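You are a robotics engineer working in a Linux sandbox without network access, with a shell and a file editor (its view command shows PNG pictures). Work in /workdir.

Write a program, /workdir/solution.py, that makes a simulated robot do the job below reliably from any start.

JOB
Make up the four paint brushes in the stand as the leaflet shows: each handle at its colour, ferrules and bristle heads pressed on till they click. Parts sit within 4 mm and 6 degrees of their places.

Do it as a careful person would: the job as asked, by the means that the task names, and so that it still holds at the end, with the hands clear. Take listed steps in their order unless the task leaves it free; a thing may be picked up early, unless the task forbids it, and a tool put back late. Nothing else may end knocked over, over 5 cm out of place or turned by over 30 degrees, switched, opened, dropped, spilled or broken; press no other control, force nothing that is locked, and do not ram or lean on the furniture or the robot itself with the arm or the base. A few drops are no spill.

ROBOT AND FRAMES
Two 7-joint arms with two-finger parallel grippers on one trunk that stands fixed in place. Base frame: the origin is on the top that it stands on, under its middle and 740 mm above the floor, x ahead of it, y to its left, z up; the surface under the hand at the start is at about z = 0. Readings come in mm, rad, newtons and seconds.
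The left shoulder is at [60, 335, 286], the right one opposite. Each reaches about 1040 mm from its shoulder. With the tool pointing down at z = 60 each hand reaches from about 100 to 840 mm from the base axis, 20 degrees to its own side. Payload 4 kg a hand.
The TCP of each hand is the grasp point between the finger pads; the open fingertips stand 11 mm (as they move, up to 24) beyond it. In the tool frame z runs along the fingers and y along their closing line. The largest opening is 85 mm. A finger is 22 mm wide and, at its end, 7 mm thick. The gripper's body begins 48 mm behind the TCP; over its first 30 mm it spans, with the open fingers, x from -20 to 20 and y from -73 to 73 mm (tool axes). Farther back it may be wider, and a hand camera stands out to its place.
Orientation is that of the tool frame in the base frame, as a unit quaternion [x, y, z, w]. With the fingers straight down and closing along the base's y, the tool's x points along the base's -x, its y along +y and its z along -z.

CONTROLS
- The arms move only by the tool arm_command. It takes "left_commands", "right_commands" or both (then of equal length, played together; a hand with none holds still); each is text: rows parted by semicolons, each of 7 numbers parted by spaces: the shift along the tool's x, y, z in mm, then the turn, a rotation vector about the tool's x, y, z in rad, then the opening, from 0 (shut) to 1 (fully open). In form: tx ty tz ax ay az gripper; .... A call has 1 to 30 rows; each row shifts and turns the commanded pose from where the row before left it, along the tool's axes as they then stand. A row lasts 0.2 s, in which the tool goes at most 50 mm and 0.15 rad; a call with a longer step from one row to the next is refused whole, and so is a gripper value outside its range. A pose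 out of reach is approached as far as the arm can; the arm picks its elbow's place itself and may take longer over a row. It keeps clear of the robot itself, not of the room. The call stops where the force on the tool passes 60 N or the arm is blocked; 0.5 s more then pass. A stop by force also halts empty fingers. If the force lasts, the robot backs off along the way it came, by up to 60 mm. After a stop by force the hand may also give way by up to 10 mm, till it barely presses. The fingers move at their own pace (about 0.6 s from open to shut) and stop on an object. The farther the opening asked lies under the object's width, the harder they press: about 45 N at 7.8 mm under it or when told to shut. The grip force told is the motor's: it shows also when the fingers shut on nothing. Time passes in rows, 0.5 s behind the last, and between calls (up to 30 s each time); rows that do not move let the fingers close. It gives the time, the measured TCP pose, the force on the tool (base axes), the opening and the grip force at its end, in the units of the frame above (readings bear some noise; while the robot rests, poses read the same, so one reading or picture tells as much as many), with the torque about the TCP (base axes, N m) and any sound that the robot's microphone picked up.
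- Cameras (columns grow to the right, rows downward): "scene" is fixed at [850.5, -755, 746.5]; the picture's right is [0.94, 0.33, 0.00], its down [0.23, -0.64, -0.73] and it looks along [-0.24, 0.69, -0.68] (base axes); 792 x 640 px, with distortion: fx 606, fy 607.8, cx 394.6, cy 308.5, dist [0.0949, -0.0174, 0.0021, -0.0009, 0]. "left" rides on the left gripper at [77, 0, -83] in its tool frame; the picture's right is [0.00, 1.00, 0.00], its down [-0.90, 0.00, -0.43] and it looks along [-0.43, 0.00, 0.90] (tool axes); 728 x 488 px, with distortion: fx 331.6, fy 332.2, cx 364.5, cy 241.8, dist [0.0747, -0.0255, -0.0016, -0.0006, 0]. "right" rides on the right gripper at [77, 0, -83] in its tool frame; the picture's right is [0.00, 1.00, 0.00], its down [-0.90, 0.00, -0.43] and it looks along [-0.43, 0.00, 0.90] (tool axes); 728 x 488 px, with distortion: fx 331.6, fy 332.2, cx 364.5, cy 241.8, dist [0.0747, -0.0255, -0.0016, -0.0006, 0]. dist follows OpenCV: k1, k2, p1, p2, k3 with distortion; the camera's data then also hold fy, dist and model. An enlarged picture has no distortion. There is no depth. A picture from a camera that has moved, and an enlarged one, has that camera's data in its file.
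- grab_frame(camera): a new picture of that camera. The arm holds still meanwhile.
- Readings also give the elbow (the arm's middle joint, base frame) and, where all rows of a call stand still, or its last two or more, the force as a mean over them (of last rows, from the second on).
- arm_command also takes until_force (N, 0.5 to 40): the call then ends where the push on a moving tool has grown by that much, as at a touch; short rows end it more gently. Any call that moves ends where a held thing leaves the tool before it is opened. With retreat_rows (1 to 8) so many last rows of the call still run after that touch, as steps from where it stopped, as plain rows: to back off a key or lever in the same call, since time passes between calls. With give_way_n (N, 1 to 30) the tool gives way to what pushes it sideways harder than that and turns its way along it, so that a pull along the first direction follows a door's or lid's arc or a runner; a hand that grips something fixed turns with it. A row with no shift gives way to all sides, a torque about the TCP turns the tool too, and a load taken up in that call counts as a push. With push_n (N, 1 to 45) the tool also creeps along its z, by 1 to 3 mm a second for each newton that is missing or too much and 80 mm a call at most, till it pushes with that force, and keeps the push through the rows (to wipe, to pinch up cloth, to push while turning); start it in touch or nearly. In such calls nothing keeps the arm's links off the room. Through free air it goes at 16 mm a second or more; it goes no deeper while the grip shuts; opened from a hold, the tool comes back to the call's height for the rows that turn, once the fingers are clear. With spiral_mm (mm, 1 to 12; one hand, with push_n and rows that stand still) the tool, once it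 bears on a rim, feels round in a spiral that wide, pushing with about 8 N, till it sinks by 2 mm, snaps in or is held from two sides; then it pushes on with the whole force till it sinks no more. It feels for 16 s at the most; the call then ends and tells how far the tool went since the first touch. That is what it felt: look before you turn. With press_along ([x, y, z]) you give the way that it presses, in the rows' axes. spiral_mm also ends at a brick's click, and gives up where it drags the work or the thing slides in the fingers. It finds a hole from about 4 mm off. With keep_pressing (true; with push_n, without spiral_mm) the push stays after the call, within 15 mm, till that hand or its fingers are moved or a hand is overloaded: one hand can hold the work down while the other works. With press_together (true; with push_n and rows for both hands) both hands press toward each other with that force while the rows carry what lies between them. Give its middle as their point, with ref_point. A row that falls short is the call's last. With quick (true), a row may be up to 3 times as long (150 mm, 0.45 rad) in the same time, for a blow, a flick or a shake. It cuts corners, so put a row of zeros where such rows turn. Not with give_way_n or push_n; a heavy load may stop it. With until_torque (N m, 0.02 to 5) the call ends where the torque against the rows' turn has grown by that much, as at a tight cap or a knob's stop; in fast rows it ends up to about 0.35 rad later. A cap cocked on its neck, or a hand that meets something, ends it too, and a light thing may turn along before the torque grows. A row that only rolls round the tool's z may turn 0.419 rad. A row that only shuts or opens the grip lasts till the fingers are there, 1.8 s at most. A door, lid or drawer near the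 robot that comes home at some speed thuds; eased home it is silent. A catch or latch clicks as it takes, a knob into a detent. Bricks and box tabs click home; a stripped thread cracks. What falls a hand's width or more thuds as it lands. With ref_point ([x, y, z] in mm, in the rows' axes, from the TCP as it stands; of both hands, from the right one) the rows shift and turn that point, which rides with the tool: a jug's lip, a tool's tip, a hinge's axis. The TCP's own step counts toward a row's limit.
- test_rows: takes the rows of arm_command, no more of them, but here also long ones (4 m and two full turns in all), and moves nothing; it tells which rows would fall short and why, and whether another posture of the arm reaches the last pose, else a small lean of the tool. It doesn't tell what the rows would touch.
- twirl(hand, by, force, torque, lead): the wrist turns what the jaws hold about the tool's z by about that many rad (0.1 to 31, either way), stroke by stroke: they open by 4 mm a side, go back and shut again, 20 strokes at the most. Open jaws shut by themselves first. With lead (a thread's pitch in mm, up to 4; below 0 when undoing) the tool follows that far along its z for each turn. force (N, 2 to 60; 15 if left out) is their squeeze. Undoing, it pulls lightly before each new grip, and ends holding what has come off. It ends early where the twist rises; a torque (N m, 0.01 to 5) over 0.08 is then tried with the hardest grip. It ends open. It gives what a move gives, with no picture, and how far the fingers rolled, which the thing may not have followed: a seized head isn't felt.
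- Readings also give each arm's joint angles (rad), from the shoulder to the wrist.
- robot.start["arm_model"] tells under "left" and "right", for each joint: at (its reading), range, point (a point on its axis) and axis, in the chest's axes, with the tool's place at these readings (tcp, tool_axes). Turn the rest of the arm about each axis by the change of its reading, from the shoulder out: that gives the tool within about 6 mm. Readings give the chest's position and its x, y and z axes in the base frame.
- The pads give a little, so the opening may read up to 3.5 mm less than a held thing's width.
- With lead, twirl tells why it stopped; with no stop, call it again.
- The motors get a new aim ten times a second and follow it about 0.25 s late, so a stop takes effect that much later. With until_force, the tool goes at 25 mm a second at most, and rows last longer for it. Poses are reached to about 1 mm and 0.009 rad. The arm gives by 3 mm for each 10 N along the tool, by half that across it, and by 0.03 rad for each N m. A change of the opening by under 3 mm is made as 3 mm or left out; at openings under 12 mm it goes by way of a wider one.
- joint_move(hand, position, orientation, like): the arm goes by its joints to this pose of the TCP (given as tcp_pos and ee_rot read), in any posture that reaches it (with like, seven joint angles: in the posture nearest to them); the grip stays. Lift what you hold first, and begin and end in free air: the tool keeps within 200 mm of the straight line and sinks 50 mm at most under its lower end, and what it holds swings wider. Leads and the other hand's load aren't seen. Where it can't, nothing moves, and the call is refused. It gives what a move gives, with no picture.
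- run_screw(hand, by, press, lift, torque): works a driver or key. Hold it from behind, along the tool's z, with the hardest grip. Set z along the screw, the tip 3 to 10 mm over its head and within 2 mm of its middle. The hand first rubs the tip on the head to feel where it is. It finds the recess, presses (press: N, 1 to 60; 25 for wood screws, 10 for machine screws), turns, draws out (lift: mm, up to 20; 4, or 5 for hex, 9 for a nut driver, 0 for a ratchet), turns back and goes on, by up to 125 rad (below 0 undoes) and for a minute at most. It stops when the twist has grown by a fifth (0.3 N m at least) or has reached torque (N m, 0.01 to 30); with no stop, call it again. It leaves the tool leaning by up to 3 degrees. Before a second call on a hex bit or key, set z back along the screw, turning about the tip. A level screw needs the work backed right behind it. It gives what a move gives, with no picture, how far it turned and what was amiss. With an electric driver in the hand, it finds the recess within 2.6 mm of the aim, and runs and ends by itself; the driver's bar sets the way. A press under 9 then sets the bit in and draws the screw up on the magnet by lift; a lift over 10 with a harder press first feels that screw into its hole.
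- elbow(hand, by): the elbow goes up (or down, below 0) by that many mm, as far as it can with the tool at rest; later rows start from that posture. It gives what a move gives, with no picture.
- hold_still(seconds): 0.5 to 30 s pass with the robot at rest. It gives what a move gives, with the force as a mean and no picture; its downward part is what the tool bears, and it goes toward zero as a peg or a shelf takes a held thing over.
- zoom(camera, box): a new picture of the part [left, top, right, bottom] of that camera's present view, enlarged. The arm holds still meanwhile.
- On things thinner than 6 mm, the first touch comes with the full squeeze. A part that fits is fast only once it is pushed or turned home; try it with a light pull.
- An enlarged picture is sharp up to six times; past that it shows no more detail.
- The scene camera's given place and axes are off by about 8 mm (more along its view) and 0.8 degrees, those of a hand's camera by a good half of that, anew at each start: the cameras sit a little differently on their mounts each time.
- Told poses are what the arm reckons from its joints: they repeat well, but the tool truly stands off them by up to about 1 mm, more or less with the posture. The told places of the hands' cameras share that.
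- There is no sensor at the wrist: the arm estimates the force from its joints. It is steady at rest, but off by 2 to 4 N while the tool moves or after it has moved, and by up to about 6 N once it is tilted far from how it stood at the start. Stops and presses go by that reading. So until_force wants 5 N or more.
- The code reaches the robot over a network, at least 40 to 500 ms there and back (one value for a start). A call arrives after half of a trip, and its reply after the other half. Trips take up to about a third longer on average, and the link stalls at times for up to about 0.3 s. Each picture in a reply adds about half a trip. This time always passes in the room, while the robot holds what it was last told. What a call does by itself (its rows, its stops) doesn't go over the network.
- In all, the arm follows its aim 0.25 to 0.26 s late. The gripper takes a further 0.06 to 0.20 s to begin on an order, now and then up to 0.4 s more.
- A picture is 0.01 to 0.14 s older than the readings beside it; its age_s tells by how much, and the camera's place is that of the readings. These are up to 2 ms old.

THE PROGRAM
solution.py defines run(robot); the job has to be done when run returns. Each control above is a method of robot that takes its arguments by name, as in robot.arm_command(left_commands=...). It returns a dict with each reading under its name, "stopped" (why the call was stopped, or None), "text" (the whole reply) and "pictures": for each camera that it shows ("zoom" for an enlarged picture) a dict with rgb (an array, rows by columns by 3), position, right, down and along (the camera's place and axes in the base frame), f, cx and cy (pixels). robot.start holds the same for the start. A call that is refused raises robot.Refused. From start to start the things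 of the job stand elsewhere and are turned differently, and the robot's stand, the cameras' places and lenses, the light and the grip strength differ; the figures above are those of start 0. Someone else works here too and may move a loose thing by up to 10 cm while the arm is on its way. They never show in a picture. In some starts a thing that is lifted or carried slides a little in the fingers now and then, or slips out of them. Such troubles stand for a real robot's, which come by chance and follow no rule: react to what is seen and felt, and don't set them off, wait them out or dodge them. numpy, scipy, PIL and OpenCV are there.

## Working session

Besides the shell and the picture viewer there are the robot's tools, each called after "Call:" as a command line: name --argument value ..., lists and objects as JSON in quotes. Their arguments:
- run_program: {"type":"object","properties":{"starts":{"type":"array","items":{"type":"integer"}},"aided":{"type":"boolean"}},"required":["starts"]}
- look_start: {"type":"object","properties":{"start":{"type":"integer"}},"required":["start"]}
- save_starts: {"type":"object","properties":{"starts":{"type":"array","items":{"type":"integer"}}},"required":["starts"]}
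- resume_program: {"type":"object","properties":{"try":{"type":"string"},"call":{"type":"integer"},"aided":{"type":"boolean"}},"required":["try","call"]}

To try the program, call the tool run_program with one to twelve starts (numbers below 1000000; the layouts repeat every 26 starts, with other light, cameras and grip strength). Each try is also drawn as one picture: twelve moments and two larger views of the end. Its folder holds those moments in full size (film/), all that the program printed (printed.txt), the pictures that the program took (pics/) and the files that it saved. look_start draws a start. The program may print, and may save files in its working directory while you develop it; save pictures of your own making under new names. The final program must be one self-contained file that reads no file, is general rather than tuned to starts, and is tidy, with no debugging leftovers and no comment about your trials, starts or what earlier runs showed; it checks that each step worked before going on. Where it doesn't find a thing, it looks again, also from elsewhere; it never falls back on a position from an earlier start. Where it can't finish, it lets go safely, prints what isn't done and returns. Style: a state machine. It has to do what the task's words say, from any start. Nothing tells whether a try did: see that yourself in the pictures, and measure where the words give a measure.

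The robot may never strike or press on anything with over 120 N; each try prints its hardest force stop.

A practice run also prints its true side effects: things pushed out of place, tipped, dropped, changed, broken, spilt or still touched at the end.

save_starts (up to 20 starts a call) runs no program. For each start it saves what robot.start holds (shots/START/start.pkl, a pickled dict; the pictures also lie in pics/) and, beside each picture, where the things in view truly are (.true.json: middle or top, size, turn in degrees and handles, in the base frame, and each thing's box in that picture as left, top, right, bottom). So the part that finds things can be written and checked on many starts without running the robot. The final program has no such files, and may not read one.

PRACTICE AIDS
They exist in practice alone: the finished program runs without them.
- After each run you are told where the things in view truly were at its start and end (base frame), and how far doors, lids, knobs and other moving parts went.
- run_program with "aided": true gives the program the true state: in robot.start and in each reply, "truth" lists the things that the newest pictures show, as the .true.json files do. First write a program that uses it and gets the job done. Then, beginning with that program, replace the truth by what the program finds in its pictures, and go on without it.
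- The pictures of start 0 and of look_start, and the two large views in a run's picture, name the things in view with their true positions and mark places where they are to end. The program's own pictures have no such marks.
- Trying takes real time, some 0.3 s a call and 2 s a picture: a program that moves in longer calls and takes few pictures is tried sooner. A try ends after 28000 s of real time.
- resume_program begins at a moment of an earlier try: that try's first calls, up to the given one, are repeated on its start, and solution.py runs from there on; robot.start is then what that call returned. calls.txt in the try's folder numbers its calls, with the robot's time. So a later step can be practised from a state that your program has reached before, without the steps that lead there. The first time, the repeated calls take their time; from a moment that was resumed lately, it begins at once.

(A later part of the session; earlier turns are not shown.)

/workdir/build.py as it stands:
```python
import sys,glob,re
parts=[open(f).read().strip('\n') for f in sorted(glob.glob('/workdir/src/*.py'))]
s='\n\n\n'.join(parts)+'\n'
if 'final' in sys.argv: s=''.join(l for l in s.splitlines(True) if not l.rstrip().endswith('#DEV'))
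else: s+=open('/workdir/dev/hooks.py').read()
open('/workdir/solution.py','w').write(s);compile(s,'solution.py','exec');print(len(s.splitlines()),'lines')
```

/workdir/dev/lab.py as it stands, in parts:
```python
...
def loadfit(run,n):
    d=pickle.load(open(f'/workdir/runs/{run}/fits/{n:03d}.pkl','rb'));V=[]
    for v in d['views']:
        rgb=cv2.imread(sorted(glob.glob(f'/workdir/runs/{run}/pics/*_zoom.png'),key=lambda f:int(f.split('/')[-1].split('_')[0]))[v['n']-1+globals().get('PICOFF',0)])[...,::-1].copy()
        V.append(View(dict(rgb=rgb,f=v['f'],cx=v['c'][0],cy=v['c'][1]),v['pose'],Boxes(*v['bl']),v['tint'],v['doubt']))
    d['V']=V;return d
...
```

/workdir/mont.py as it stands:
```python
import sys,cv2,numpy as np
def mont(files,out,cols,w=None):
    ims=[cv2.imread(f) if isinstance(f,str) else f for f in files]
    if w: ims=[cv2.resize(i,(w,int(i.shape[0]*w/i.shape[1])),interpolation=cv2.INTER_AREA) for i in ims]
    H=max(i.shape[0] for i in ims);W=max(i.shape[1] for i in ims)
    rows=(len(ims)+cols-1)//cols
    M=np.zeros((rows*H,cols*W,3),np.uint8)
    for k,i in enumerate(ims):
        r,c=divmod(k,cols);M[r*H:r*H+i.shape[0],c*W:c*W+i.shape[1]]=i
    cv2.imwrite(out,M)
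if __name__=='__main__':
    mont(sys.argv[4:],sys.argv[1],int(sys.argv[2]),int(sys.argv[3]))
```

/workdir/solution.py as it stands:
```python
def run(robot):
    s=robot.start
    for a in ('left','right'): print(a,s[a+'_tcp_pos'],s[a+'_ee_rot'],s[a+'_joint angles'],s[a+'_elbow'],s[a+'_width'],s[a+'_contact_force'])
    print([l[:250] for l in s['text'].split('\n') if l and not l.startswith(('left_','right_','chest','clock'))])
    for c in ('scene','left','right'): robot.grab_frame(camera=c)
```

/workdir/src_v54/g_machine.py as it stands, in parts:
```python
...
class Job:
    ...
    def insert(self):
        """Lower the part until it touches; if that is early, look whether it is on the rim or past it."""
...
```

View /workdir/runs/054_start90/film.png

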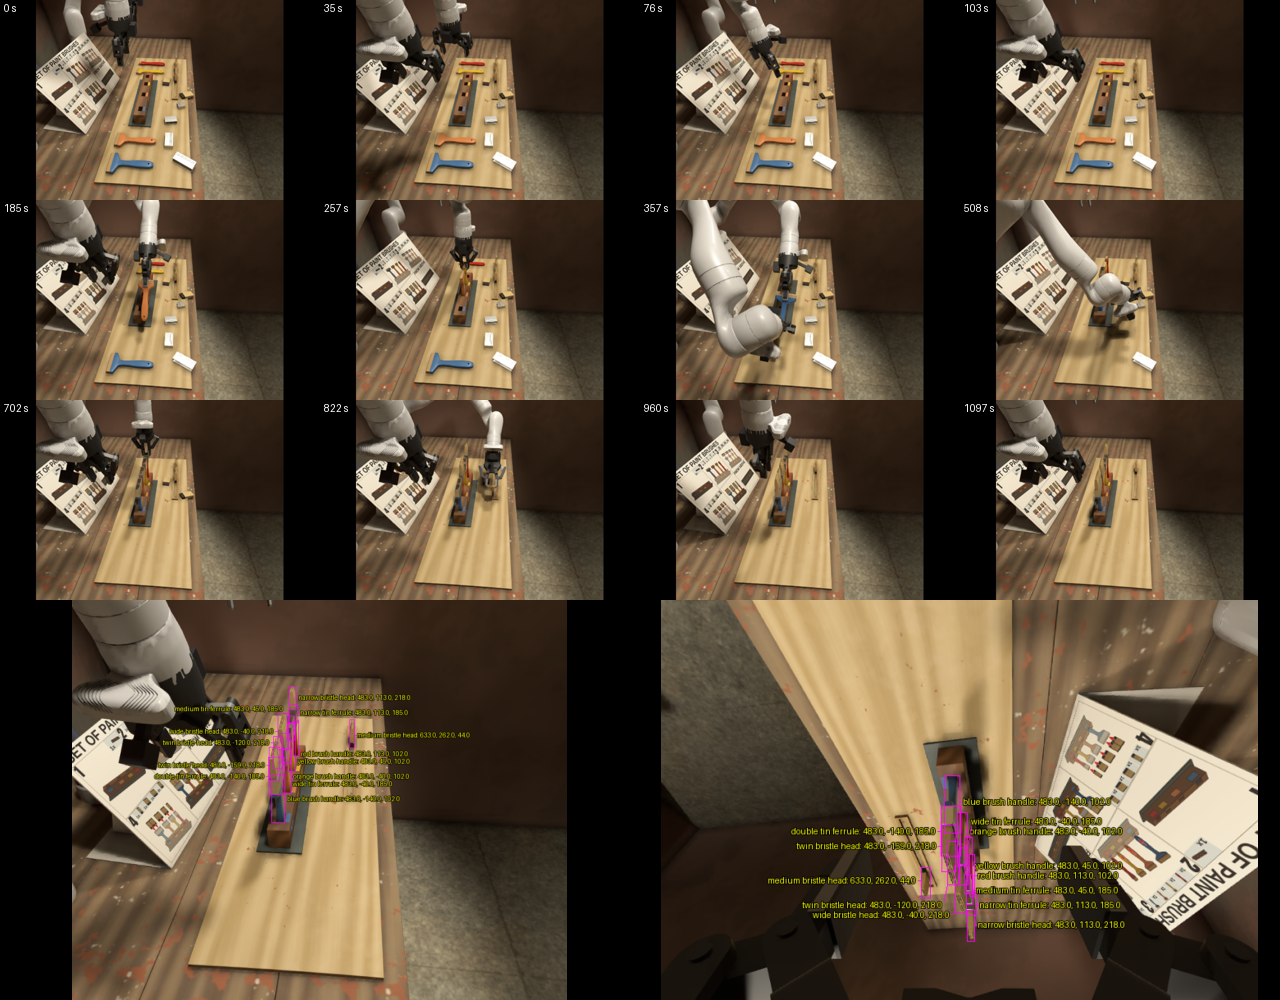

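```bash
cd /workdir && cat src/c_vision.py
```

```text
# ---------------------------------------------------------------- seeing

DIRECTIONS = 8
COLOUR_AXES = np.array([[1 / 3, 1 / 3, 1 / 3], [1, -1, 0], [0, 1, -1]], np.float32)
LOOK_TABLE = np.array(list(LOOKS.values()), np.float32)


def likeness(colours, looks):
    off = (colours - LOOK_TABLE[looks, 0]) / LOOK_TABLE[looks, 1]
    return 1 / (1 + (np.einsum("...k,...k->...", off, off) / 3.5) ** 2)


class View:
    """An undistorted picture with its camera's pose, true to `doubt` mm, and what stands in the way."""

    def __init__(self, picture, camera_pose, blockers, tint=0.0, doubt=0.01):
        self.rgb, self.f = picture["rgb"], picture["f"]
        self.centre = np.array([picture["cx"], picture["cy"]])
        self.size = np.array(self.rgb.shape[1::-1])
        self.pose, self.blockers, self.doubt = camera_pose, blockers, doubt
        self.colours = cv2.transform(np.log(self.rgb.astype(np.float32) + 12), COLOUR_AXES) - np.float32(tint)
        self.tint, self.serial = tint, DEV.pics  #DEV

    def behind(self, boxes):
        """The same view with more things in the way."""
        view = copy.copy(self)
        view.blockers += boxes
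        return view

    @property
    def eye(self):
        return self.pose[:3, 3]

    @cached_property
    def sketch(self):
        """Byte maps for the coarse search: one for each look, then edges by their direction."""
        smooth = cv2.GaussianBlur(self.colours, (0, 0), 0.7)
        maps = [(255 * likeness(smooth, k)).astype(np.uint8) for k in range(len(LOOKS))]
        dx, dy = cv2.Sobel(smooth, -1, 1, 0) / 3, cv2.Sobel(smooth, -1, 0, 1) / 3
        doubled = np.einsum("ijk,ijk->ij", dx - dy, dx + dy) + 2j * np.einsum("ijk,ijk->ij", dx, dy)
        contrast = np.maximum(np.sqrt(np.abs(doubled)) - 0.04, 0)
        strength, direction = contrast / (contrast + 0.1), np.angle(-doubled)
        tolerance = max(1.0, 1.7 * self.f * abs(self.pose[2, 2]) / self.eye[2])
        disc = cv2.getStructuringElement(cv2.MORPH_ELLIPSE, (2 * round(tolerance) + 1,) * 2)
        for k in range(DIRECTIONS):
            along = strength * np.maximum(np.cos(direction - np.float32(2 * np.pi * k / DIRECTIONS)), 0) ** 2
            maps.append((255 * cv2.GaussianBlur(cv2.dilate(along, disc), (0, 0), tolerance / 2)).astype(np.uint8))
        return np.array(maps)

    def on_level(self, pixels, height):
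        """The points at this height that the pixels show."""
        rays = np.c_[(pixels - self.centre) / self.f, np.ones(len(pixels))] @ self.pose[:3, :3].T
        return self.eye + rays * (height - self.eye[2]) / np.minimum(rays[:, 2:], -1e-3)

    def project(self, points):
        """Pixels and depths."""
        local = (points - self.eye) @ self.pose[:3, :3]
        depth = np.maximum(local[..., 2], 1.0)
        return local[..., :2] / depth[..., None] * self.f + self.centre, depth

    def shows(self, points, border=3):
        pixels, _ = self.project(points)
        inside = ((pixels > border) & (pixels < self.size - 1 - border)).all(1)
        return inside & ~self.blockers.hide(points, self.eye)

    def sample(self, pixels, blur):
        grid = np.clip(pixels.reshape(len(pixels), -1, 2), 0, self.size - 1)
        left, top = np.maximum(grid.min((0, 1)) - 3 * blur, 0).astype(int)
        right, bottom = (grid.max((0, 1)) + 3 * blur + 2).astype(int)
        image = cv2.GaussianBlur(self.colours[top:bottom, left:right], (0, 0), blur)
        grid = (grid - (left, top)).astype(np.float32)
        values = cv2.remap(image, grid, None, cv2.INTER_LINEAR, borderMode=cv2.BORDER_REPLICATE)
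        return values.reshape(*pixels.shape[:-1], 3)


def shown_lengths(edges, eye):
    """How much of each edge shows, in mm, from an eye given in the edges' frame."""
    sight = unit(eye[..., None, :] - edges["middle"])
    facing = (np.einsum("efi,...ei->...ef", edges["faces"], sight) > 0).sum(-1)
    lengths = 2 * norm(cross(edges["half"], sight), axis=-1)
    return np.choose(facing, (0, 1, edges["crease"])) * edges["weight"] * lengths * (lengths > 1)


BINS = 20
OFFSETS = np.arange(-BINS, BINS + 1)
PULL = np.exp(-0.5 * ((OFFSETS[:, None] - OFFSETS) / 2.5) ** 2)


def visible_edges(shape, place, view):
    """The shape's edges that the view shows, each with the weight that it deserves there."""
    eye = moved(inv(place), view.eye)
    edges = shape.edges.copy()
    edges["weight"] = shown_lengths(edges, eye)
    edges = edges[edges["weight"] > 0]
    edges = edges[view.shows(moved(place, edges["middle"])) & ~shape.core.hide(edges["middle"], eye)]
    sight = unit(eye - edges["middle"])
    if shape.shiny:
        # Upright tin mirrors the board and barely shows; tin that faces up stands out by its hue.
        lit = ((edges["faces"] @ place[2, :3] > 0.6) & (np.einsum("efi,ei->ef", edges["faces"], sight) > 0)).any(1)
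        edges["weight"][~lit] *= 0.3
        edges["gain"][lit] = (0.15, 1, 1)
    # Edges that fall together in the picture share their weight.
    across = unit(cross(edges["half"], sight))
    apart = edges["middle"][None] - edges["middle"][:, None]
    crowd = (across @ across.T) ** 8 * np.exp(-(np.einsum("ijk,ik->ij", apart, across) / 1.3) ** 2
                                              - (np.einsum("ijk,ik->ij", apart, cross(across, sight)) / 4) ** 2)
    edges["weight"] = edges["weight"] ** 2 / (crowd @ edges["weight"])
    return edges, across


def edge_samples(shape, place, pivot_z, view, reach):
    """What the picture shows across each visible edge, within `reach` mm of it.

    Returns per edge: its weight; its outward way; how it moves with a step about the pivot;
    for each offset the place and the strength of the picture's edge that draws it from there;
    and how it moves with a sideways slip of the camera.
    """
    edges, across = visible_edges(shape, place, view)
    if not len(edges):
        return None
    pitch = reach / BINS
    grid = (edges["middle"][:, None, None] + edges["half"][:, None, None] * np.linspace(-0.8, 0.8, 5)[:, None, None]
            + across[:, None, None] * (np.arange(-BINS - 2, BINS + 3) * pitch)[:, None])
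    pixels, depth = view.project(moved(place, grid))
    pixel_pitch = pitch * view.f / depth.mean()
    blur = max(0.8, 0.6 * pixel_pitch)
    profile = view.sample(pixels, blur).mean(1) * edges["gain"][:, None]
    profile = gaussian_filter1d(profile, max(0.3, 0.45 / pixel_pitch), axis=1, mode="nearest")
    slope = norm(profile[:, 2:] - profile[:, :-2], axis=2) * max(1.0, 1.8 / pixel_pitch)
    before, here, after = slope[:, :-2], slope[:, 1:-1], slope[:, 2:]
    contrast = np.maximum(here - 0.025, 0) * (here > before) * (here >= after)
    strength = contrast / (contrast + 0.07)
    exact = (OFFSETS + 0.5 * (after - before) / np.maximum(2 * here - before - after, 1e-6)) * pitch
    drawn_by = (strength[:, None] * PULL).argmax(2)
    outward = across * np.sign((across * (edges["middle"] - shape.height / 2 * Z)).sum(1, keepdims=True))
    return (edges["weight"], outward, np.c_[across, cross(edges["middle"] - pivot_z * Z, across)],
            np.take_along_axis(exact, drawn_by, 1), np.take_along_axis(strength, drawn_by, 1),
            across @ place[:3, :3].T @ view.pose[:3, :2])


def colour_match(shape, place, views):
    """How well the shape's visible faces have their looks, from 0 to 1."""
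    points, normals = moved(place, shape.patches["place"]), shape.patches["normal"] @ place[:3, :3].T
    upward, sideways = shape.patches["looks"].T
    looks = np.where(normals[:, 2] > 0.6, upward, sideways)
    matches = [[0.6]]
    for view in views:
        shown = (looks >= 0) & ((unit(view.eye - points) * normals).sum(1) > 0.2) & view.shows(points)
        if shown.any():
            matches.append(likeness(view.sample(view.project(points[shown])[0], 0.8), looks[shown]))
    return np.concatenate(matches).mean()


@dataclass
class Fit:
    """A fitted pose. seen and matched are lengths of edge; firmness is the matched share on the worst side."""
    shape: Shape
    pose: np.ndarray
    seen: float = 0.0
    matched: float = 0.0
    firmness: float = 0.0
    colour: float = 0.0
    covariance: np.ndarray = None
    discount: float = 0.0

    def boxes(self):
        return self.shape.body.at(self.pose)

    @property
    def share(self):
        return self.matched / max(self.seen, 40.0)

    @property
    def outline(self):
        return (self.share + self.firmness) / 2

    @property
    def merit(self):
        return (2 * self.outline + self.colour) / 3 - self.discount


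def fit(shape, guess, views, slack, reach, pivot_z=None):
    """The pose within about `reach` of the guess at which the shape's edges lie best on the views'.

    slack holds the standard deviations of the guess, about the point pivot_z on its axis.
    Many random starts run downhill at once; each view may slip sideways by its doubt.
    """
    random = np.random.default_rng(0)
    pivot_z = shape.height / 2 if pivot_z is None else pivot_z
    slack = np.r_[slack, np.repeat([view.doubt for view in views], 2)]
    prior, state, place = np.diag(slack ** -2.0), np.zeros(len(slack)), guess
    edge_per_reading = 4.0
    grain = np.median([norm(view.eye - guess[:3, 3]) / view.f for view in views] or [1.0])
    sharpest = np.hypot(0.35, 0.9 * grain)
    for reach, starts in ((reach, 200), (min(reach, 4.0), 60), (2.0, 1)):
        samples = []
        for k, view in enumerate(views):
            slip = shift(*view.pose[:3, :2] @ state[6 + 2 * k:8 + 2 * k])
            if found := edge_samples(shape, slip @ place, pivot_z, view, reach):
                samples.append((*found[:-1], np.kron(np.eye(len(views))[k], found[-1])))
        if not samples:
            return Fit(shape, guess)
        weights, outward, moves, targets, strengths, slips = map(np.concatenate, zip(*samples))
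        moves, readings, rows = np.c_[moves, slips], weights / edge_per_reading, np.arange(len(weights))
        scatter = inv(moves.T * weights @ moves / weights.sum() / (0.3 * reach) ** 2 + prior)
        steps = random.normal(size=(starts, len(slack))) @ np.linalg.cholesky(scatter).T
        steps *= (np.linspace(0, 1, starts) ** 0.3 / np.maximum(1, np.abs(steps @ moves.T).max(1) / reach))[:, None]
        for width in np.geomspace(*np.maximum(sharpest, (0.25 * reach, 0.07 * reach)), 8):
            offsets = steps @ moves.T
            bins = np.clip(np.rint(offsets * BINS / reach), -BINS, BINS).astype(int) + BINS
            misses = targets[rows, bins] - offsets
            holds = readings * strengths[rows, bins] * np.exp(-0.5 * (misses / width) ** 2)
            scores = holds.sum(1) - 0.5 * (((steps + state) / slack) ** 2).sum(1)
            kept = np.argsort(-scores)[:max(1, int(0.75 * len(steps)))]
            steps, holds, misses = steps[kept], holds[kept], misses[kept]
            information = moves.T * holds[:, None] @ moves / width ** 2 + prior
            pull = (holds * misses) @ moves / width ** 2 - (steps + state) @ prior
            steps += np.linalg.solve(information, pull[..., None])[..., 0]
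        state += steps[0]
        place = guess @ shift(z=pivot_z) @ from_step(state[:6]) @ shift(z=-pivot_z)
    matched = holds[0] * edge_per_reading
    sides = np.maximum(np.c_[outward, -outward], 0) ** 4
    return Fit(shape, place, weights.sum(), matched.sum(), ((matched @ sides + 6) / (weights @ sides + 10)).min(),
               colour_match(shape, place, views), inv(information[0])[:6, :6])


def templates(shape, places, view):
    """For each pose, the pixels at which the shape shows, the sketch's map for each of them, and their weights."""
    eyes = (inv(places) @ np.r_[view.eye, 1])[:, :3]
    lengths = shown_lengths(shape.edges, eyes).cumsum(1)
    picks = (lengths[:, None] < (np.linspace(0.01, 0.99, 40) * lengths[:, -1:])[..., None]).sum(2)
    edges = shape.edges[picks]
    looks = np.where(places[:, 2, :3] @ shape.patches["normal"].T > 0.6, *shape.patches["looks"].T)
    spots = np.broadcast_to(shape.patches["place"], (*looks.shape, 3))
    ends = np.concatenate([edges["middle"], spots, edges["middle"] + edges["half"]], 1)
    ends = view.project(ends @ places[:, :3, :3].transpose(0, 2, 1) + places[:, None, :3, 3])[0]
    directions = np.rint(np.angle((ends[:, -40:] - ends[:, :40]) @ (1, 1j)) / np.pi * DIRECTIONS).astype(int)
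    shown = ((unit(eyes[:, None] - spots) * shape.patches["normal"]).sum(2) > 0.2) & (looks >= 0)
    weights = np.c_[np.full(picks.shape, 0.65 / 40), 0.35 * shown / np.maximum(shown.sum(1, keepdims=True), 1)]
    return ends[:, :-40], np.c_[len(LOOKS) + directions % DIRECTIONS, np.maximum(looks, 0)], np.float32(weights / 255)


def coarse_poses(shape, rest, view, allowed, count):
    """The likeliest (score, pose) pairs of a shape that rests in this way."""
    spot = moved(rest.pose, rest.spot)
    pixels = np.argwhere(view.sketch[LOOK_NAMES.index(rest.look)] > 110)[:, ::-1]
    seeds = view.on_level(pixels, spot[2])
    _, chosen = np.unique(seeds[:, :2] // 3 @ (1, 1e4), return_index=True)
    chosen = chosen[allowed(seeds[chosen])]
    chosen = chosen[view.shows(seeds[chosen])]
    pixels, seeds = pixels[chosen], seeds[chosen]
    turned = np.array([turn(Z, yaw) @ shift(*-spot) @ rest.pose for yaw in rest.yaws])
    tiles = seeds[:, :2] // 60 @ (1, 1e4)
    scores = np.zeros((len(seeds), len(turned)))
    for tile in np.unique(tiles):
        inside = tiles == tile
        if inside.sum() < 3:
            continue
        middle = seeds[inside].mean(0)
        ends, layers, weights = templates(shape, shift(*middle) @ turned, view)
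        offsets = np.rint(ends - view.project(middle)[0]).astype(int)
        row = (1, view.size[0])
        cells = (pixels[inside] @ row)[:, None, None] + (offsets @ row + layers * view.size.prod())
        scores[inside] = np.einsum("syp,yp->sy", view.sketch.take(cells, mode="clip"), weights)
    found = []
    while len(found) < count and scores.max(initial=0) > 0.45:
        seed, yaw = np.unravel_index(scores.argmax(), scores.shape)
        found.append((scores[seed, yaw], shift(*seeds[seed]) @ turned[yaw]))
        scores[norm(seeds - seeds[seed], axis=1) < 15] = 0
    return found


def fit_tumbled(shape, guess, views):
    """Fit a part that lies near the guess at any slant: a swarm of poses closes in on the views' sketches."""
    random, middle = np.random.default_rng(0), shift(z=shape.height / 2)
    places = (guess @ middle)[None]
    views = [view for view in views if view.shows(shape.body.at(guess).corners(3)).mean() > 0.5]
    for size in np.geomspace(1, 0.06, 8) if views else ():
        steps = random.normal(size=(900, 6)) * size * spread(10, 24)
        moves = np.tile(np.eye(4), (len(steps), 1, 1))
        moves[:, :3, :3], moves[:, :3, 3] = Rotation.from_rotvec(steps[:, 3:]).as_matrix(), steps[:, :3]
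        places = np.r_[places, random.choice(places, len(moves)) @ moves]
        scores = np.zeros(len(places))
        for view in views:
            pixels, layers, weights = templates(shape, places @ inv(middle), view)
            pixels = np.clip(np.rint(pixels), 0, view.size - 1).astype(int)
            scores += (view.sketch[layers, pixels[..., 1], pixels[..., 0]] * weights).sum(1)
        places = places[np.argsort(-scores)[:30]]
    return replace(fit(shape, places[0] @ inv(middle), views, spread(3, 6), 5), discount=0.08)


POOR_MERIT, FAIR_MERIT, SURE_MERIT = 0.41, 0.55, 0.71


def resting_poses(shape, place, ground):
    """The poses close to this one in which the shape lies still on the ground, a function for heights."""
    middle = moved(place, shape.height / 2 * Z)
    up = max((*place[:3, :3].T, *-place[:3, :3].T), key=lambda axis: axis[2])
    level = turn_onto(up, Z) @ shift(*-middle) @ place
    points = moved(level, shape.body.corners(9))
    supports = ground(points + middle)
    flat = np.r_[Z, points[:, 2].min() - np.percentile(supports, 30, method="lower")]
    planes = np.vstack([ConvexHull(np.c_[points[:, :2], supports - points[:, 2]]).equations, flat])
    planes = planes[planes[:, 2] > 0.75]
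    balances = np.array([(0, 0), (4, 0), (-4, 0), (0, 4), (0, -4)])
    heights = -(balances @ planes[:, :2].T + planes[:, 3]) / planes[:, 2]
    heights[:, -1] = np.inf
    planes = np.vstack([planes[heights.argmin(1)], flat])
    distinct = [plane for k, plane in enumerate(planes)
                if (norm((planes[:k] - plane) * (25, 25, 0, 1), axis=1) > 1.5).all()]
    return [shift(*middle[:2], -plane[3] / plane[2]) @ turn_onto(Z, plane[:3]) @ level for plane in distinct]


def resting_slack(place, along, about, height, tilt):
    upright = np.arange(3) == np.abs(place[2, :3]).argmax()
    return spread(np.where(upright, height, along), np.where(upright, about, tilt))


def fit_resting(shape, guess, views, ground, reach=8):
    """Fit a loose part: as it would rest on the ground, or else, at a discount, leaning on something."""
    fits = []
    for place in resting_poses(shape, guess, ground):
        play = (0.3, 0.3) if np.abs(place[2, :3]).max() > 0.999 else (1.0, 2.0)
        fits.append(fit(shape, place, views, resting_slack(place, reach / 2, reach, *play), reach))
    best = max(fits, key=lambda found: found.merit)
    if best.merit < SURE_MERIT:
        leaning = replace(fit(shape, guess, views, spread(4, 9), reach), discount=0.05)
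        best = max(best, leaning, key=lambda found: found.merit)
    return best


def search(shapes, views, ground, allowed, known):
    """Find one loose part for each entry of `shapes`, outside the known boxes; returns the fits of those that show."""
    views = [view.behind(known.grown(1)) for view in views]
    fits, claims, sure, all_guesses = [], [], [], []

    def wanted(shape, rivals):
        return sum(rival.shape is shape for rival in rivals) < shapes.count(shape)

    def taken(rivals):
        return known + Boxes.union(rival.boxes() for rival in rivals)

    def vacant(shape, place, rivals):
        return wanted(shape, rivals) and shape.body.at(place).gap(taken(rivals)) > -4

    def unexplained(points):
        return allowed(points) & (ground(points) >= storey) & ~taken(sure).grown(2).hide(points, view.eye)

    def worth_trying(guesses, most, rise):
        """The best guesses that are free when raised by so much; a part may prove wider than it was taken for."""
        tries = dict.fromkeys(shapes, 0)
        for _, shape, place in sorted(guesses, key=lambda guess: -guess[0]):
            rivals = [claim for claim in sure if claim.shape.width >= shape.width or claim.shape.height != shape.height]
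            if tries[shape] < most and vacant(shape, shift(z=rise) @ place, rivals):
                tries[shape] += 1
                yield shape, place

    def weigh(found):
        found.discount += 0.3 * max(0, 1 - found.seen / (1.6 * (found.shape.width + found.shape.height)))
        fits.append(found)
        claims.clear()
        for rival in sorted(fits, key=lambda rival: -rival.merit):
            if rival.merit > FAIR_MERIT and vacant(rival.shape, rival.pose, claims):
                claims.append(rival)
        sure[:] = [claim for claim in claims if claim.merit > SURE_MERIT]

    for storey, view in itertools.product((0, STAND_TOP - BOARD_TOP), views):
        rests = [(shape, replace(rest, pose=shift(z=storey) @ rest.pose))
                 for shape in dict.fromkeys(shapes) if wanted(shape, sure) for rest in shape.rests]
        guesses = [(score, shape, place) for shape, rest in rests
                   for score, place in coarse_poses(shape, rest, view, unexplained, 25)]
        all_guesses += guesses
        for shape, place in worth_trying(guesses, 6, 0):
            weigh(fit_resting(shape, place, views, ground))
    for shape, place in worth_trying(all_guesses, 16, 15):
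        weigh(fit_tumbled(shape, place, views))
    search.fits = fits  #DEV
    return claims


def groove_sign(shape, place, views):
    """Above 0 if a ferrule shows its two grooves at its top end, below 0 if at the other."""
    xs = np.linspace(-0.4, 0.4, 17) * shape.width
    zs = np.r_[GROOVES, shape.height - GROOVES][:, None] + np.linspace(-2.4, 2.4, 17)
    total = 0.0
    for view in views:
        eye = moved(inv(place), view.eye) - shape.height / 2 * Z
        face = np.sign(eye[1]) * shape.body.halves[0, 1]
        points = moved(place, np.stack(np.broadcast_arrays(xs[:, None, None], face, zs), -1))
        columns = view.shows(points[:, :, 8].reshape(-1, 3)).reshape(len(xs), -1).all(1)
        if abs(unit(eye)[1]) > 0.25 and columns.sum() >= 3:
            brightness = view.sample(view.project(points[columns])[0], 0.6)[..., 0].mean(0)
            ridges = np.abs(2 * brightness[:, 5:-5] - brightness[:, :-10] - brightness[:, 10:]).max(1)
            top, bottom = ridges[:2].min(), ridges[2:].min()
            total += (top - bottom) / (top + bottom + 0.05)
    return total


def sight_stand(view):
    """The stand's fit in one view, or None."""
    guesses = coarse_poses(STAND, STAND.rests[0], copy.copy(view), lambda points: norm(points, axis=1) < 1100, 3)
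    fits = [fit(STAND, guess, [view], spread(8, 1), 12, STAND_TOP) for _, guess in guesses]
    fits = [found for found in fits if found.outline > 0.55 and found.colour > 0.4 and found.seen > 400]
    return max(fits, key=lambda found: found.matched, default=None)


def sight_leaflet(view, board):
    """The fit of the leaflet behind the board, or None."""
    def behind(points):
        return (np.abs(moved(inv(board), points)[:, :2] - (-200, 0)) < (90, 250)).all(1)

    guesses = coarse_poses(LEAFLET, replace(LEAFLET.rests[0], pose=board), view, behind, 4)
    fits = [fit(LEAFLET, guess, [view], spread((8, 8, 1), (0.2, 0.5, 2)), 14) for _, guess in guesses]
    fits = [found for found in fits if found.merit > SURE_MERIT and found.seen > 600]
    return max(fits, key=lambda found: found.matched, default=None)


def levelled(stand):
    """The level pose of the stand that has its top's middle where this one has it."""
    return frame(Z, stand[:3, 1], moved(stand, STAND_TOP * Z) * (1, 1, 0))


def solve_mounts(sightings, guess):
    """The stand's pose and each camera's true pose in its told frame, from (camera, view, fit) sightings."""
    cameras = list(dict.fromkeys(camera for camera, _, _ in sightings))
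    top = shift(z=STAND_TOP)
    arm_error = np.diag(spread(0.35, 0.06) ** 2)
    whiteners = [np.linalg.cholesky(inv(found.covariance + arm_error)).T for _, _, found in sightings]

    def unpack(numbers):
        stand, *errors = map(from_step, numbers.reshape(-1, 6))
        return guess @ stand, dict(zip(cameras, errors))

    def residuals(numbers):
        stand, errors = unpack(numbers)
        misses = [whitener @ to_step(inv(stand @ top) @ view.pose @ errors[camera] @ inv(view.pose) @ found.pose @ top)
                  for whitener, (camera, view, found) in zip(whiteners, sightings)]
        slack = np.r_[spread((50, 50, 0.7), (0.06, 0.06, 10)), np.tile(spread(5, 0.4), len(cameras))]
        return np.concatenate([numbers / slack, *misses])

    plain = least_squares(residuals, np.zeros(6 + 6 * len(cameras))).x
    return unpack(least_squares(residuals, plain, loss="cauchy", f_scale=2.5).x)


class Camera:
    """A camera, fixed or on an arm. error is its true pose in its told frame; tint is the board's colour in it."""

    def __init__(self, robot, name, arm=None):
        self.robot, self.name, self.arm = robot, name, arm
        self.lens = robot.start["pictures"][name]
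        self.mount = inv(self.carrier) @ self.told_pose(self.lens)
        self.error = np.eye(4)
        self.board_colours = [(5.05, 0.14, 0.31)]

    @staticmethod
    def told_pose(picture):
        return frame(picture["along"], picture["down"], picture["position"])

    @property
    def tint(self):
        return np.median(self.board_colours, axis=0)

    @property
    def carrier(self):
        return self.arm.tool if self.arm else np.eye(4)

    @property
    def pose(self):
        return self.carrier @ self.mount @ self.error

    def look(self, blockers, points=None, doubt=0.01):
        """A view of the points, or of all that the camera takes in; None if they hardly show."""
        size = np.array(self.lens["rgb"].shape[1::-1])
        low, high = np.zeros(2), size
        if points is not None:
            local = moved(inv(self.pose), points)
            slopes = local[:, :2] / np.maximum(local[:, 2:], 1)
            square = np.minimum((slopes ** 2).sum(1, keepdims=True), 1.8)
            stretch = 1 + self.lens["dist"][0] * square + self.lens["dist"][1] * square ** 2
            pixels = slopes * stretch * self.lens["f"] + (self.lens["cx"], self.lens["cy"])
            if (((pixels > 0) & (pixels < size)).all(1) & ~blockers.hide(points, self.pose[:3, 3])).mean() < 0.15:
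                return None
            low, high = np.maximum(pixels.min(0) - 8, 0), np.minimum(pixels.max(0) + 8, size)
        reply = self.robot.zoom(camera=self.name, box=[int(value) for value in (*low, *high)])
        dev_picture(self, reply)  #DEV
        picture = reply["pictures"]["zoom"]
        return View(picture, self.told_pose(picture) @ self.error, blockers, self.tint, doubt)
```

```bash
cd /workdir && cat dev/lab.py; ls dev; python build.py; cd runs/054_start90/pics; python - <<'EOF'
import sys,glob; sys.path.insert(0,'/workdir')
from mont import mont
import cv2
fs=sorted(glob.glob('*_zoom.png'))[-56:-12]
ims=[]
for f in fs:
    i=cv2.imread(f); s=min(260/i.shape[1],200/i.shape[0]); i=cv2.resize(i,None,fx=s,fy=s,interpolation=cv2.INTER_AREA); cv2.putText(i,f[:3],(3,18),0,.6,(0,255,255),2); ims.append(i)
mont(ims,'/workdir/m1.png',7)
EOF
```

```text
import sys,pickle,time,glob,json
sys.path.insert(0,'/workdir')
for f in ('a_geometry','b_shapes','c_vision','d_arm','e_bench','f_planner'): exec(compile(open(f'/workdir/src/{f}.py').read(),f,'exec'))
from mont import mont
np.set_printoptions(precision=2,suppress=True,linewidth=200)
def told(p): return pose(np.column_stack([p['right'],p['down'],p['along']]),p['position'])
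def ortho_fix(T):
    T=T.copy();T[:3,:3]=Rotation.from_matrix(T[:3,:3]).as_matrix();return T
def st(T):
    s=to_step(T);return np.r_[s[:3],np.degrees(s[3:])]
def draw(view,items,scale=1,crop=None):
    im=cv2.resize(view.rgb[...,::-1],None,fx=scale,fy=scale,interpolation=cv2.INTER_CUBIC)
    allp=[]
    for shape,T,col in items:
        e=visible_edges(shape,T,view)[0]
        a=(view.project(moved(T,e['middle']-e['half']*.6))[0]+.5)*scale-.5;b=(view.project(moved(T,e['middle']+e['half']*.6))[0]+.5)*scale-.5
        allp.append(a)
        for p,q in zip(a,b): cv2.line(im,tuple((p*16).round().astype(int)),tuple((q*16).round().astype(int)),col,1,cv2.LINE_AA,4)
    if crop:
        p=np.concatenate(allp)
        if len(p):
            c=(p.min(0)+p.max(0))/2;h=np.ptp(p,axis=0).max()*.62+8
            im=cv2.warpAffine(im,np.array([[1,0,h-c[0]],[0,1,h-c[1]]]).round(),(int(2*h),int(2*h)))
        im=cv2.resize(im,(crop,crop),interpolation=cv2.INTER_AREA)
    return im
def load(s):
    d=pickle.load(open(f'/workdir/runs/011_start{s}/data.pkl','rb'))
    for x in d['data']:
        bl=Boxes.of()
        for n,(T,e,o) in x['arms'].items(): bl+=(finger_boxes(round(o)) if n==x['cam'] else hand_boxes(o)).at(T)
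        x['view']=View(x['pic'],ortho_fix(told(x['pic'])),bl)
    t=[t for t in d['truth'] if t['name']=='brush stand'][0]
    d['B']=shift(*t['centre'][:2])@turn(Z,t['yaw']-90)
    return d
def solve_dims(make,P,free,obs,reach,width,sig=3.0):
    """obs: list of [key,pose,views,slack]; one Gauss-Newton step over dims with poses marginalised."""
    A=np.eye(len(free))/sig**2;b=np.zeros(len(free));cache={};back=[];tot=[0,0]
    for o in obs:
        key,T,views,slack=o
        if key not in cache:
            S=make(P,key);D=[]
            for k in free:
                Q=dict(P);Q[k]+=1e-5;D.append((make(Q,key).edges['middle']-S.edges['middle'])/1e-5)
            cache[key]=S,np.stack(D,2)
        S,D=cache[key]
        sm=[x for v in views if (x:=edge_samples(S,T,T,v,reach))]
        if not sm: continue
        w,J,tg,sg,ch=map(np.concatenate,zip(*sm))
        r=tg[:,BINS];h=w*sg[:,BINS]*np.exp(-.5*(r/width)**2);tot[0]+=h.sum();tot[1]+=w.sum();h=h/4/width**2
        K=np.einsum('ni,nik->nk',J[:,:3],D[ch])
        H=J.T@(J*h[:,None])+np.diag(slack**-2.);C=J.T@(K*h[:,None]);g=J.T@(h*r)
        A+=K.T@(K*h[:,None])-C.T@inv(H)@C;b+=K.T@(h*r)-C.T@inv(H)@g;back.append((o,H,C,g))
    d=np.linalg.solve(A,b)
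    for k,x in zip(free,d): P[k]+=x
    for o,H,C,g in back: o[1]=o[1]@from_step(inv(H)@(g-C@d))
    return tot[0]/tot[1],np.sqrt(np.diag(inv(A)))
def loadcal(s):
    d=load(s);c=pickle.load(open('/workdir/dev/cal.pkl','rb'))[s];d['B']=c['B']
    for x in d['data']: x['view'].pose=x['view'].pose@c[x['cam']]
    return d
def loadfull(s):
    d=loadcal(s);B=d['B'];tint={}
    for x in d['data']:
        v=x['view']
        if x['tag'] in('cal','stand'):
            p=moved(B,[(u,w,9) for u in(-75,65,90) for w in range(-200,201,20)]);p=p[v.shows(p)]
            tint.setdefault(x['cam'],[]).append(np.median(v.sample(v.project(p)[0],2),0))
    for x in d['data']:
        v=x['view'];x['view']=View(x['pic'],v.pose,v.blockers+(STAND.body+RACK).at(B).grown(-1),np.median(tint[x['cam']],0))
    return d
def mkground(B):
    def ground(p):
        G=BOARD+RACK+STAND.body;q=moved(inv(B),p)
        return ((abs(q[:,None,:2]-G.middles[:,:2])<G.halves[:,:2]).all(2)*(G.middles+G.halves)[:,2]).max(1)
    def allowed(p):
        q=moved(inv(B),p);return (abs(q[:,0]-70)<200)&(abs(q[:,1])<520)
    return ground,allowed
def dev_reply(*a): pass
def dev_fit(*a): pass
def dev_picture(*a): pass
def truth_bench(s):
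    class R: start=pickle.load(open(f'/workdir/shots/{s}/start.pkl','rb'))
    b=Bench(R);th={}
    for f in glob.glob(f'/workdir/shots/{s}/pics/*.true.json'):
        for t in json.load(open(f))['things']: th[t['name'],tuple(t['centre'])]=t
    th=list(th.values());t=[t for t in th if t['name']=='brush stand'][0]
    b.board=b.stand=shift(*t['centre'][:2])@turn(Z,t['yaw']-90)
    for p in b.parts:
        c=[t for t in th if all(w in t['name'] for w in p.name.split()[-2:])]
        if not c: continue
        t=c[0];th.remove(t);h=p.shape.height/2
        T=shift(*t['centre'])@turn(Z,t['yaw']+180*(p.kind is HANDLE))@turn(X,t['tilt'])@shift(z=-h)
        p.pose=min(resting_poses(p.shape,T,b.ground),key=lambda T:abs(p.shape.body.at(T).corners()[:,2].max()-t['foot_top_z'][1]))
    return b
class DEV: pics=0
def dev_log(*a): print(*a)
def loadfit(run,n):
    d=pickle.load(open(f'/workdir/runs/{run}/fits/{n:03d}.pkl','rb'));V=[]
    for v in d['views']:
        rgb=cv2.imread(sorted(glob.glob(f'/workdir/runs/{run}/pics/*_zoom.png'),key=lambda f:int(f.split('/')[-1].split('_')[0]))[v['n']-1+globals().get('PICOFF',0)])[...,::-1].copy()
        V.append(View(dict(rgb=rgb,f=v['f'],cx=v['c'][0],cy=v['c'][1]),v['pose'],Boxes(*v['bl']),v['tint'],v['doubt']))
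    d['V']=V;return d
def fit_bench(run,n):
    d=pickle.load(open(f'/workdir/runs/{run}/fits/{n:03d}.pkl','rb'))
    class R: start=pickle.load(open(f'/workdir/shots/{int(run.split("start")[1])%26}/start.pkl','rb'))
    b=Bench(R);b.board=d['B'];b.stand=d['stand'];b.calibrated=True
    for p,(n,T,s) in zip(b.parts,d['parts']): p.pose=T;p.seated=s
    b.N={p.name:p for p in b.parts}
    for a in b.arms:
        a.tool,a.joints,a.opening,a.grip,l=d['arms'][a.name];a.load=b.N.get(l);a.elbow=a.chain.forward(a.joints)[1]
    return b
around.py
cal.pkl
collect.py
hooks.py
k.py
lab.py
meas.py
partfits.pkl
standfits.pkl
t1.py
t10.py
t11.py
t12.py
t13.py
t14.py
t15.py
t16.py
t17.py
t18.py
t19.py
t2.py
t20.py
t21.py
t22.py
t23.py
t24.py
t25.py
t26.py
t27.py
t28.py
t29.py
t3.py
t30.py
t31.py
t4.py
t5.py
t6.py
t7.py
t8.py
t9.py
x0.py
x1.py
2629 lines
```

Call:
run_program --starts '[90]' --aided true

```text
start 90: the program ran to its end; ended at 1014 s after 554 calls; force stops 0; side effects: none; picture: runs/058_start90/film.png
truly, at the start (base frame, mm): blue brush handle middle [482.0, -375.0, 17.0], turned 90.0 degrees; orange brush handle middle [482.0, -270.0, 17.0], turned 90.0 degrees; yellow brush handle middle [481.0, 240.0, 17.0], turned 90.0 degrees; red brush handle middle [481.0, 330.0, 17.0], turned 90.0 degrees; double tin ferrule middle [674.0, -351.0, 18.0], turned 151.0 degrees; twin bristle head middle [693.0, 38.0, 15.0], turned 114.0 degrees; twin bristle head middle [584.0, 151.0, 15.0], turned 173.0 degrees; wide tin ferrule middle [614.0, -260.0, 18.0], turned 90.0 degrees; wide bristle head middle [633.0, 176.0, 44.0], turned 90.0 degrees; medium tin ferrule middle [617.0, -148.0, 18.0], turned 10.0 degrees; medium bristle head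 middle [633.0, 262.0, 44.0], turned 90.0 degrees; narrow tin ferrule middle [663.0, -47.0, 18.0], turned -72.0 degrees; narrow bristle head middle [633.0, 330.0, 44.0], turned 90.0 degrees; brush stand middle [483.0, -15.0, 40.0], turned 90.0 degrees; brush job board middle [533.0, -15.0, 9.0], turned 90.0 degrees; brush leaflet middle [192.0, -23.0, 133.0], turned 84.0 degrees
truly, at the end (base frame, mm): blue brush handle middle [483.0, -140.0, 102.0], turned -90.0 degrees; orange brush handle middle [483.0, -40.0, 102.0], turned -90.0 degrees; yellow brush handle middle [483.0, 46.0, 102.0], turned -90.0 degrees; red brush handle middle [483.0, 113.0, 102.0], turned -90.0 degrees; double tin ferrule middle [483.0, -140.0, 185.0], turned 90.0 degrees; twin bristle head middle [483.0, -159.0, 218.0], turned 90.0 degrees; twin bristle head middle [483.0, -120.0, 217.0], turned 90.0 degrees; wide tin ferrule middle [483.0, -40.0, 185.0], turned 90.0 degrees; wide bristle head middle [483.0, -40.0, 218.0], turned -90.0 degrees; medium tin ferrule middle [483.0, 46.0, 185.0], turned 90.0 degrees; medium bristle head middle [483.0, 45.0, 218.0], turned 90.0 degrees; narrow tin ferrule middle [483.0, 113.0, 185.0], turned 90.0 degrees; narrow bristle head middle [483.0, 113.0, 218.0], turned 90.0 degrees
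All four brushes are made up.
```

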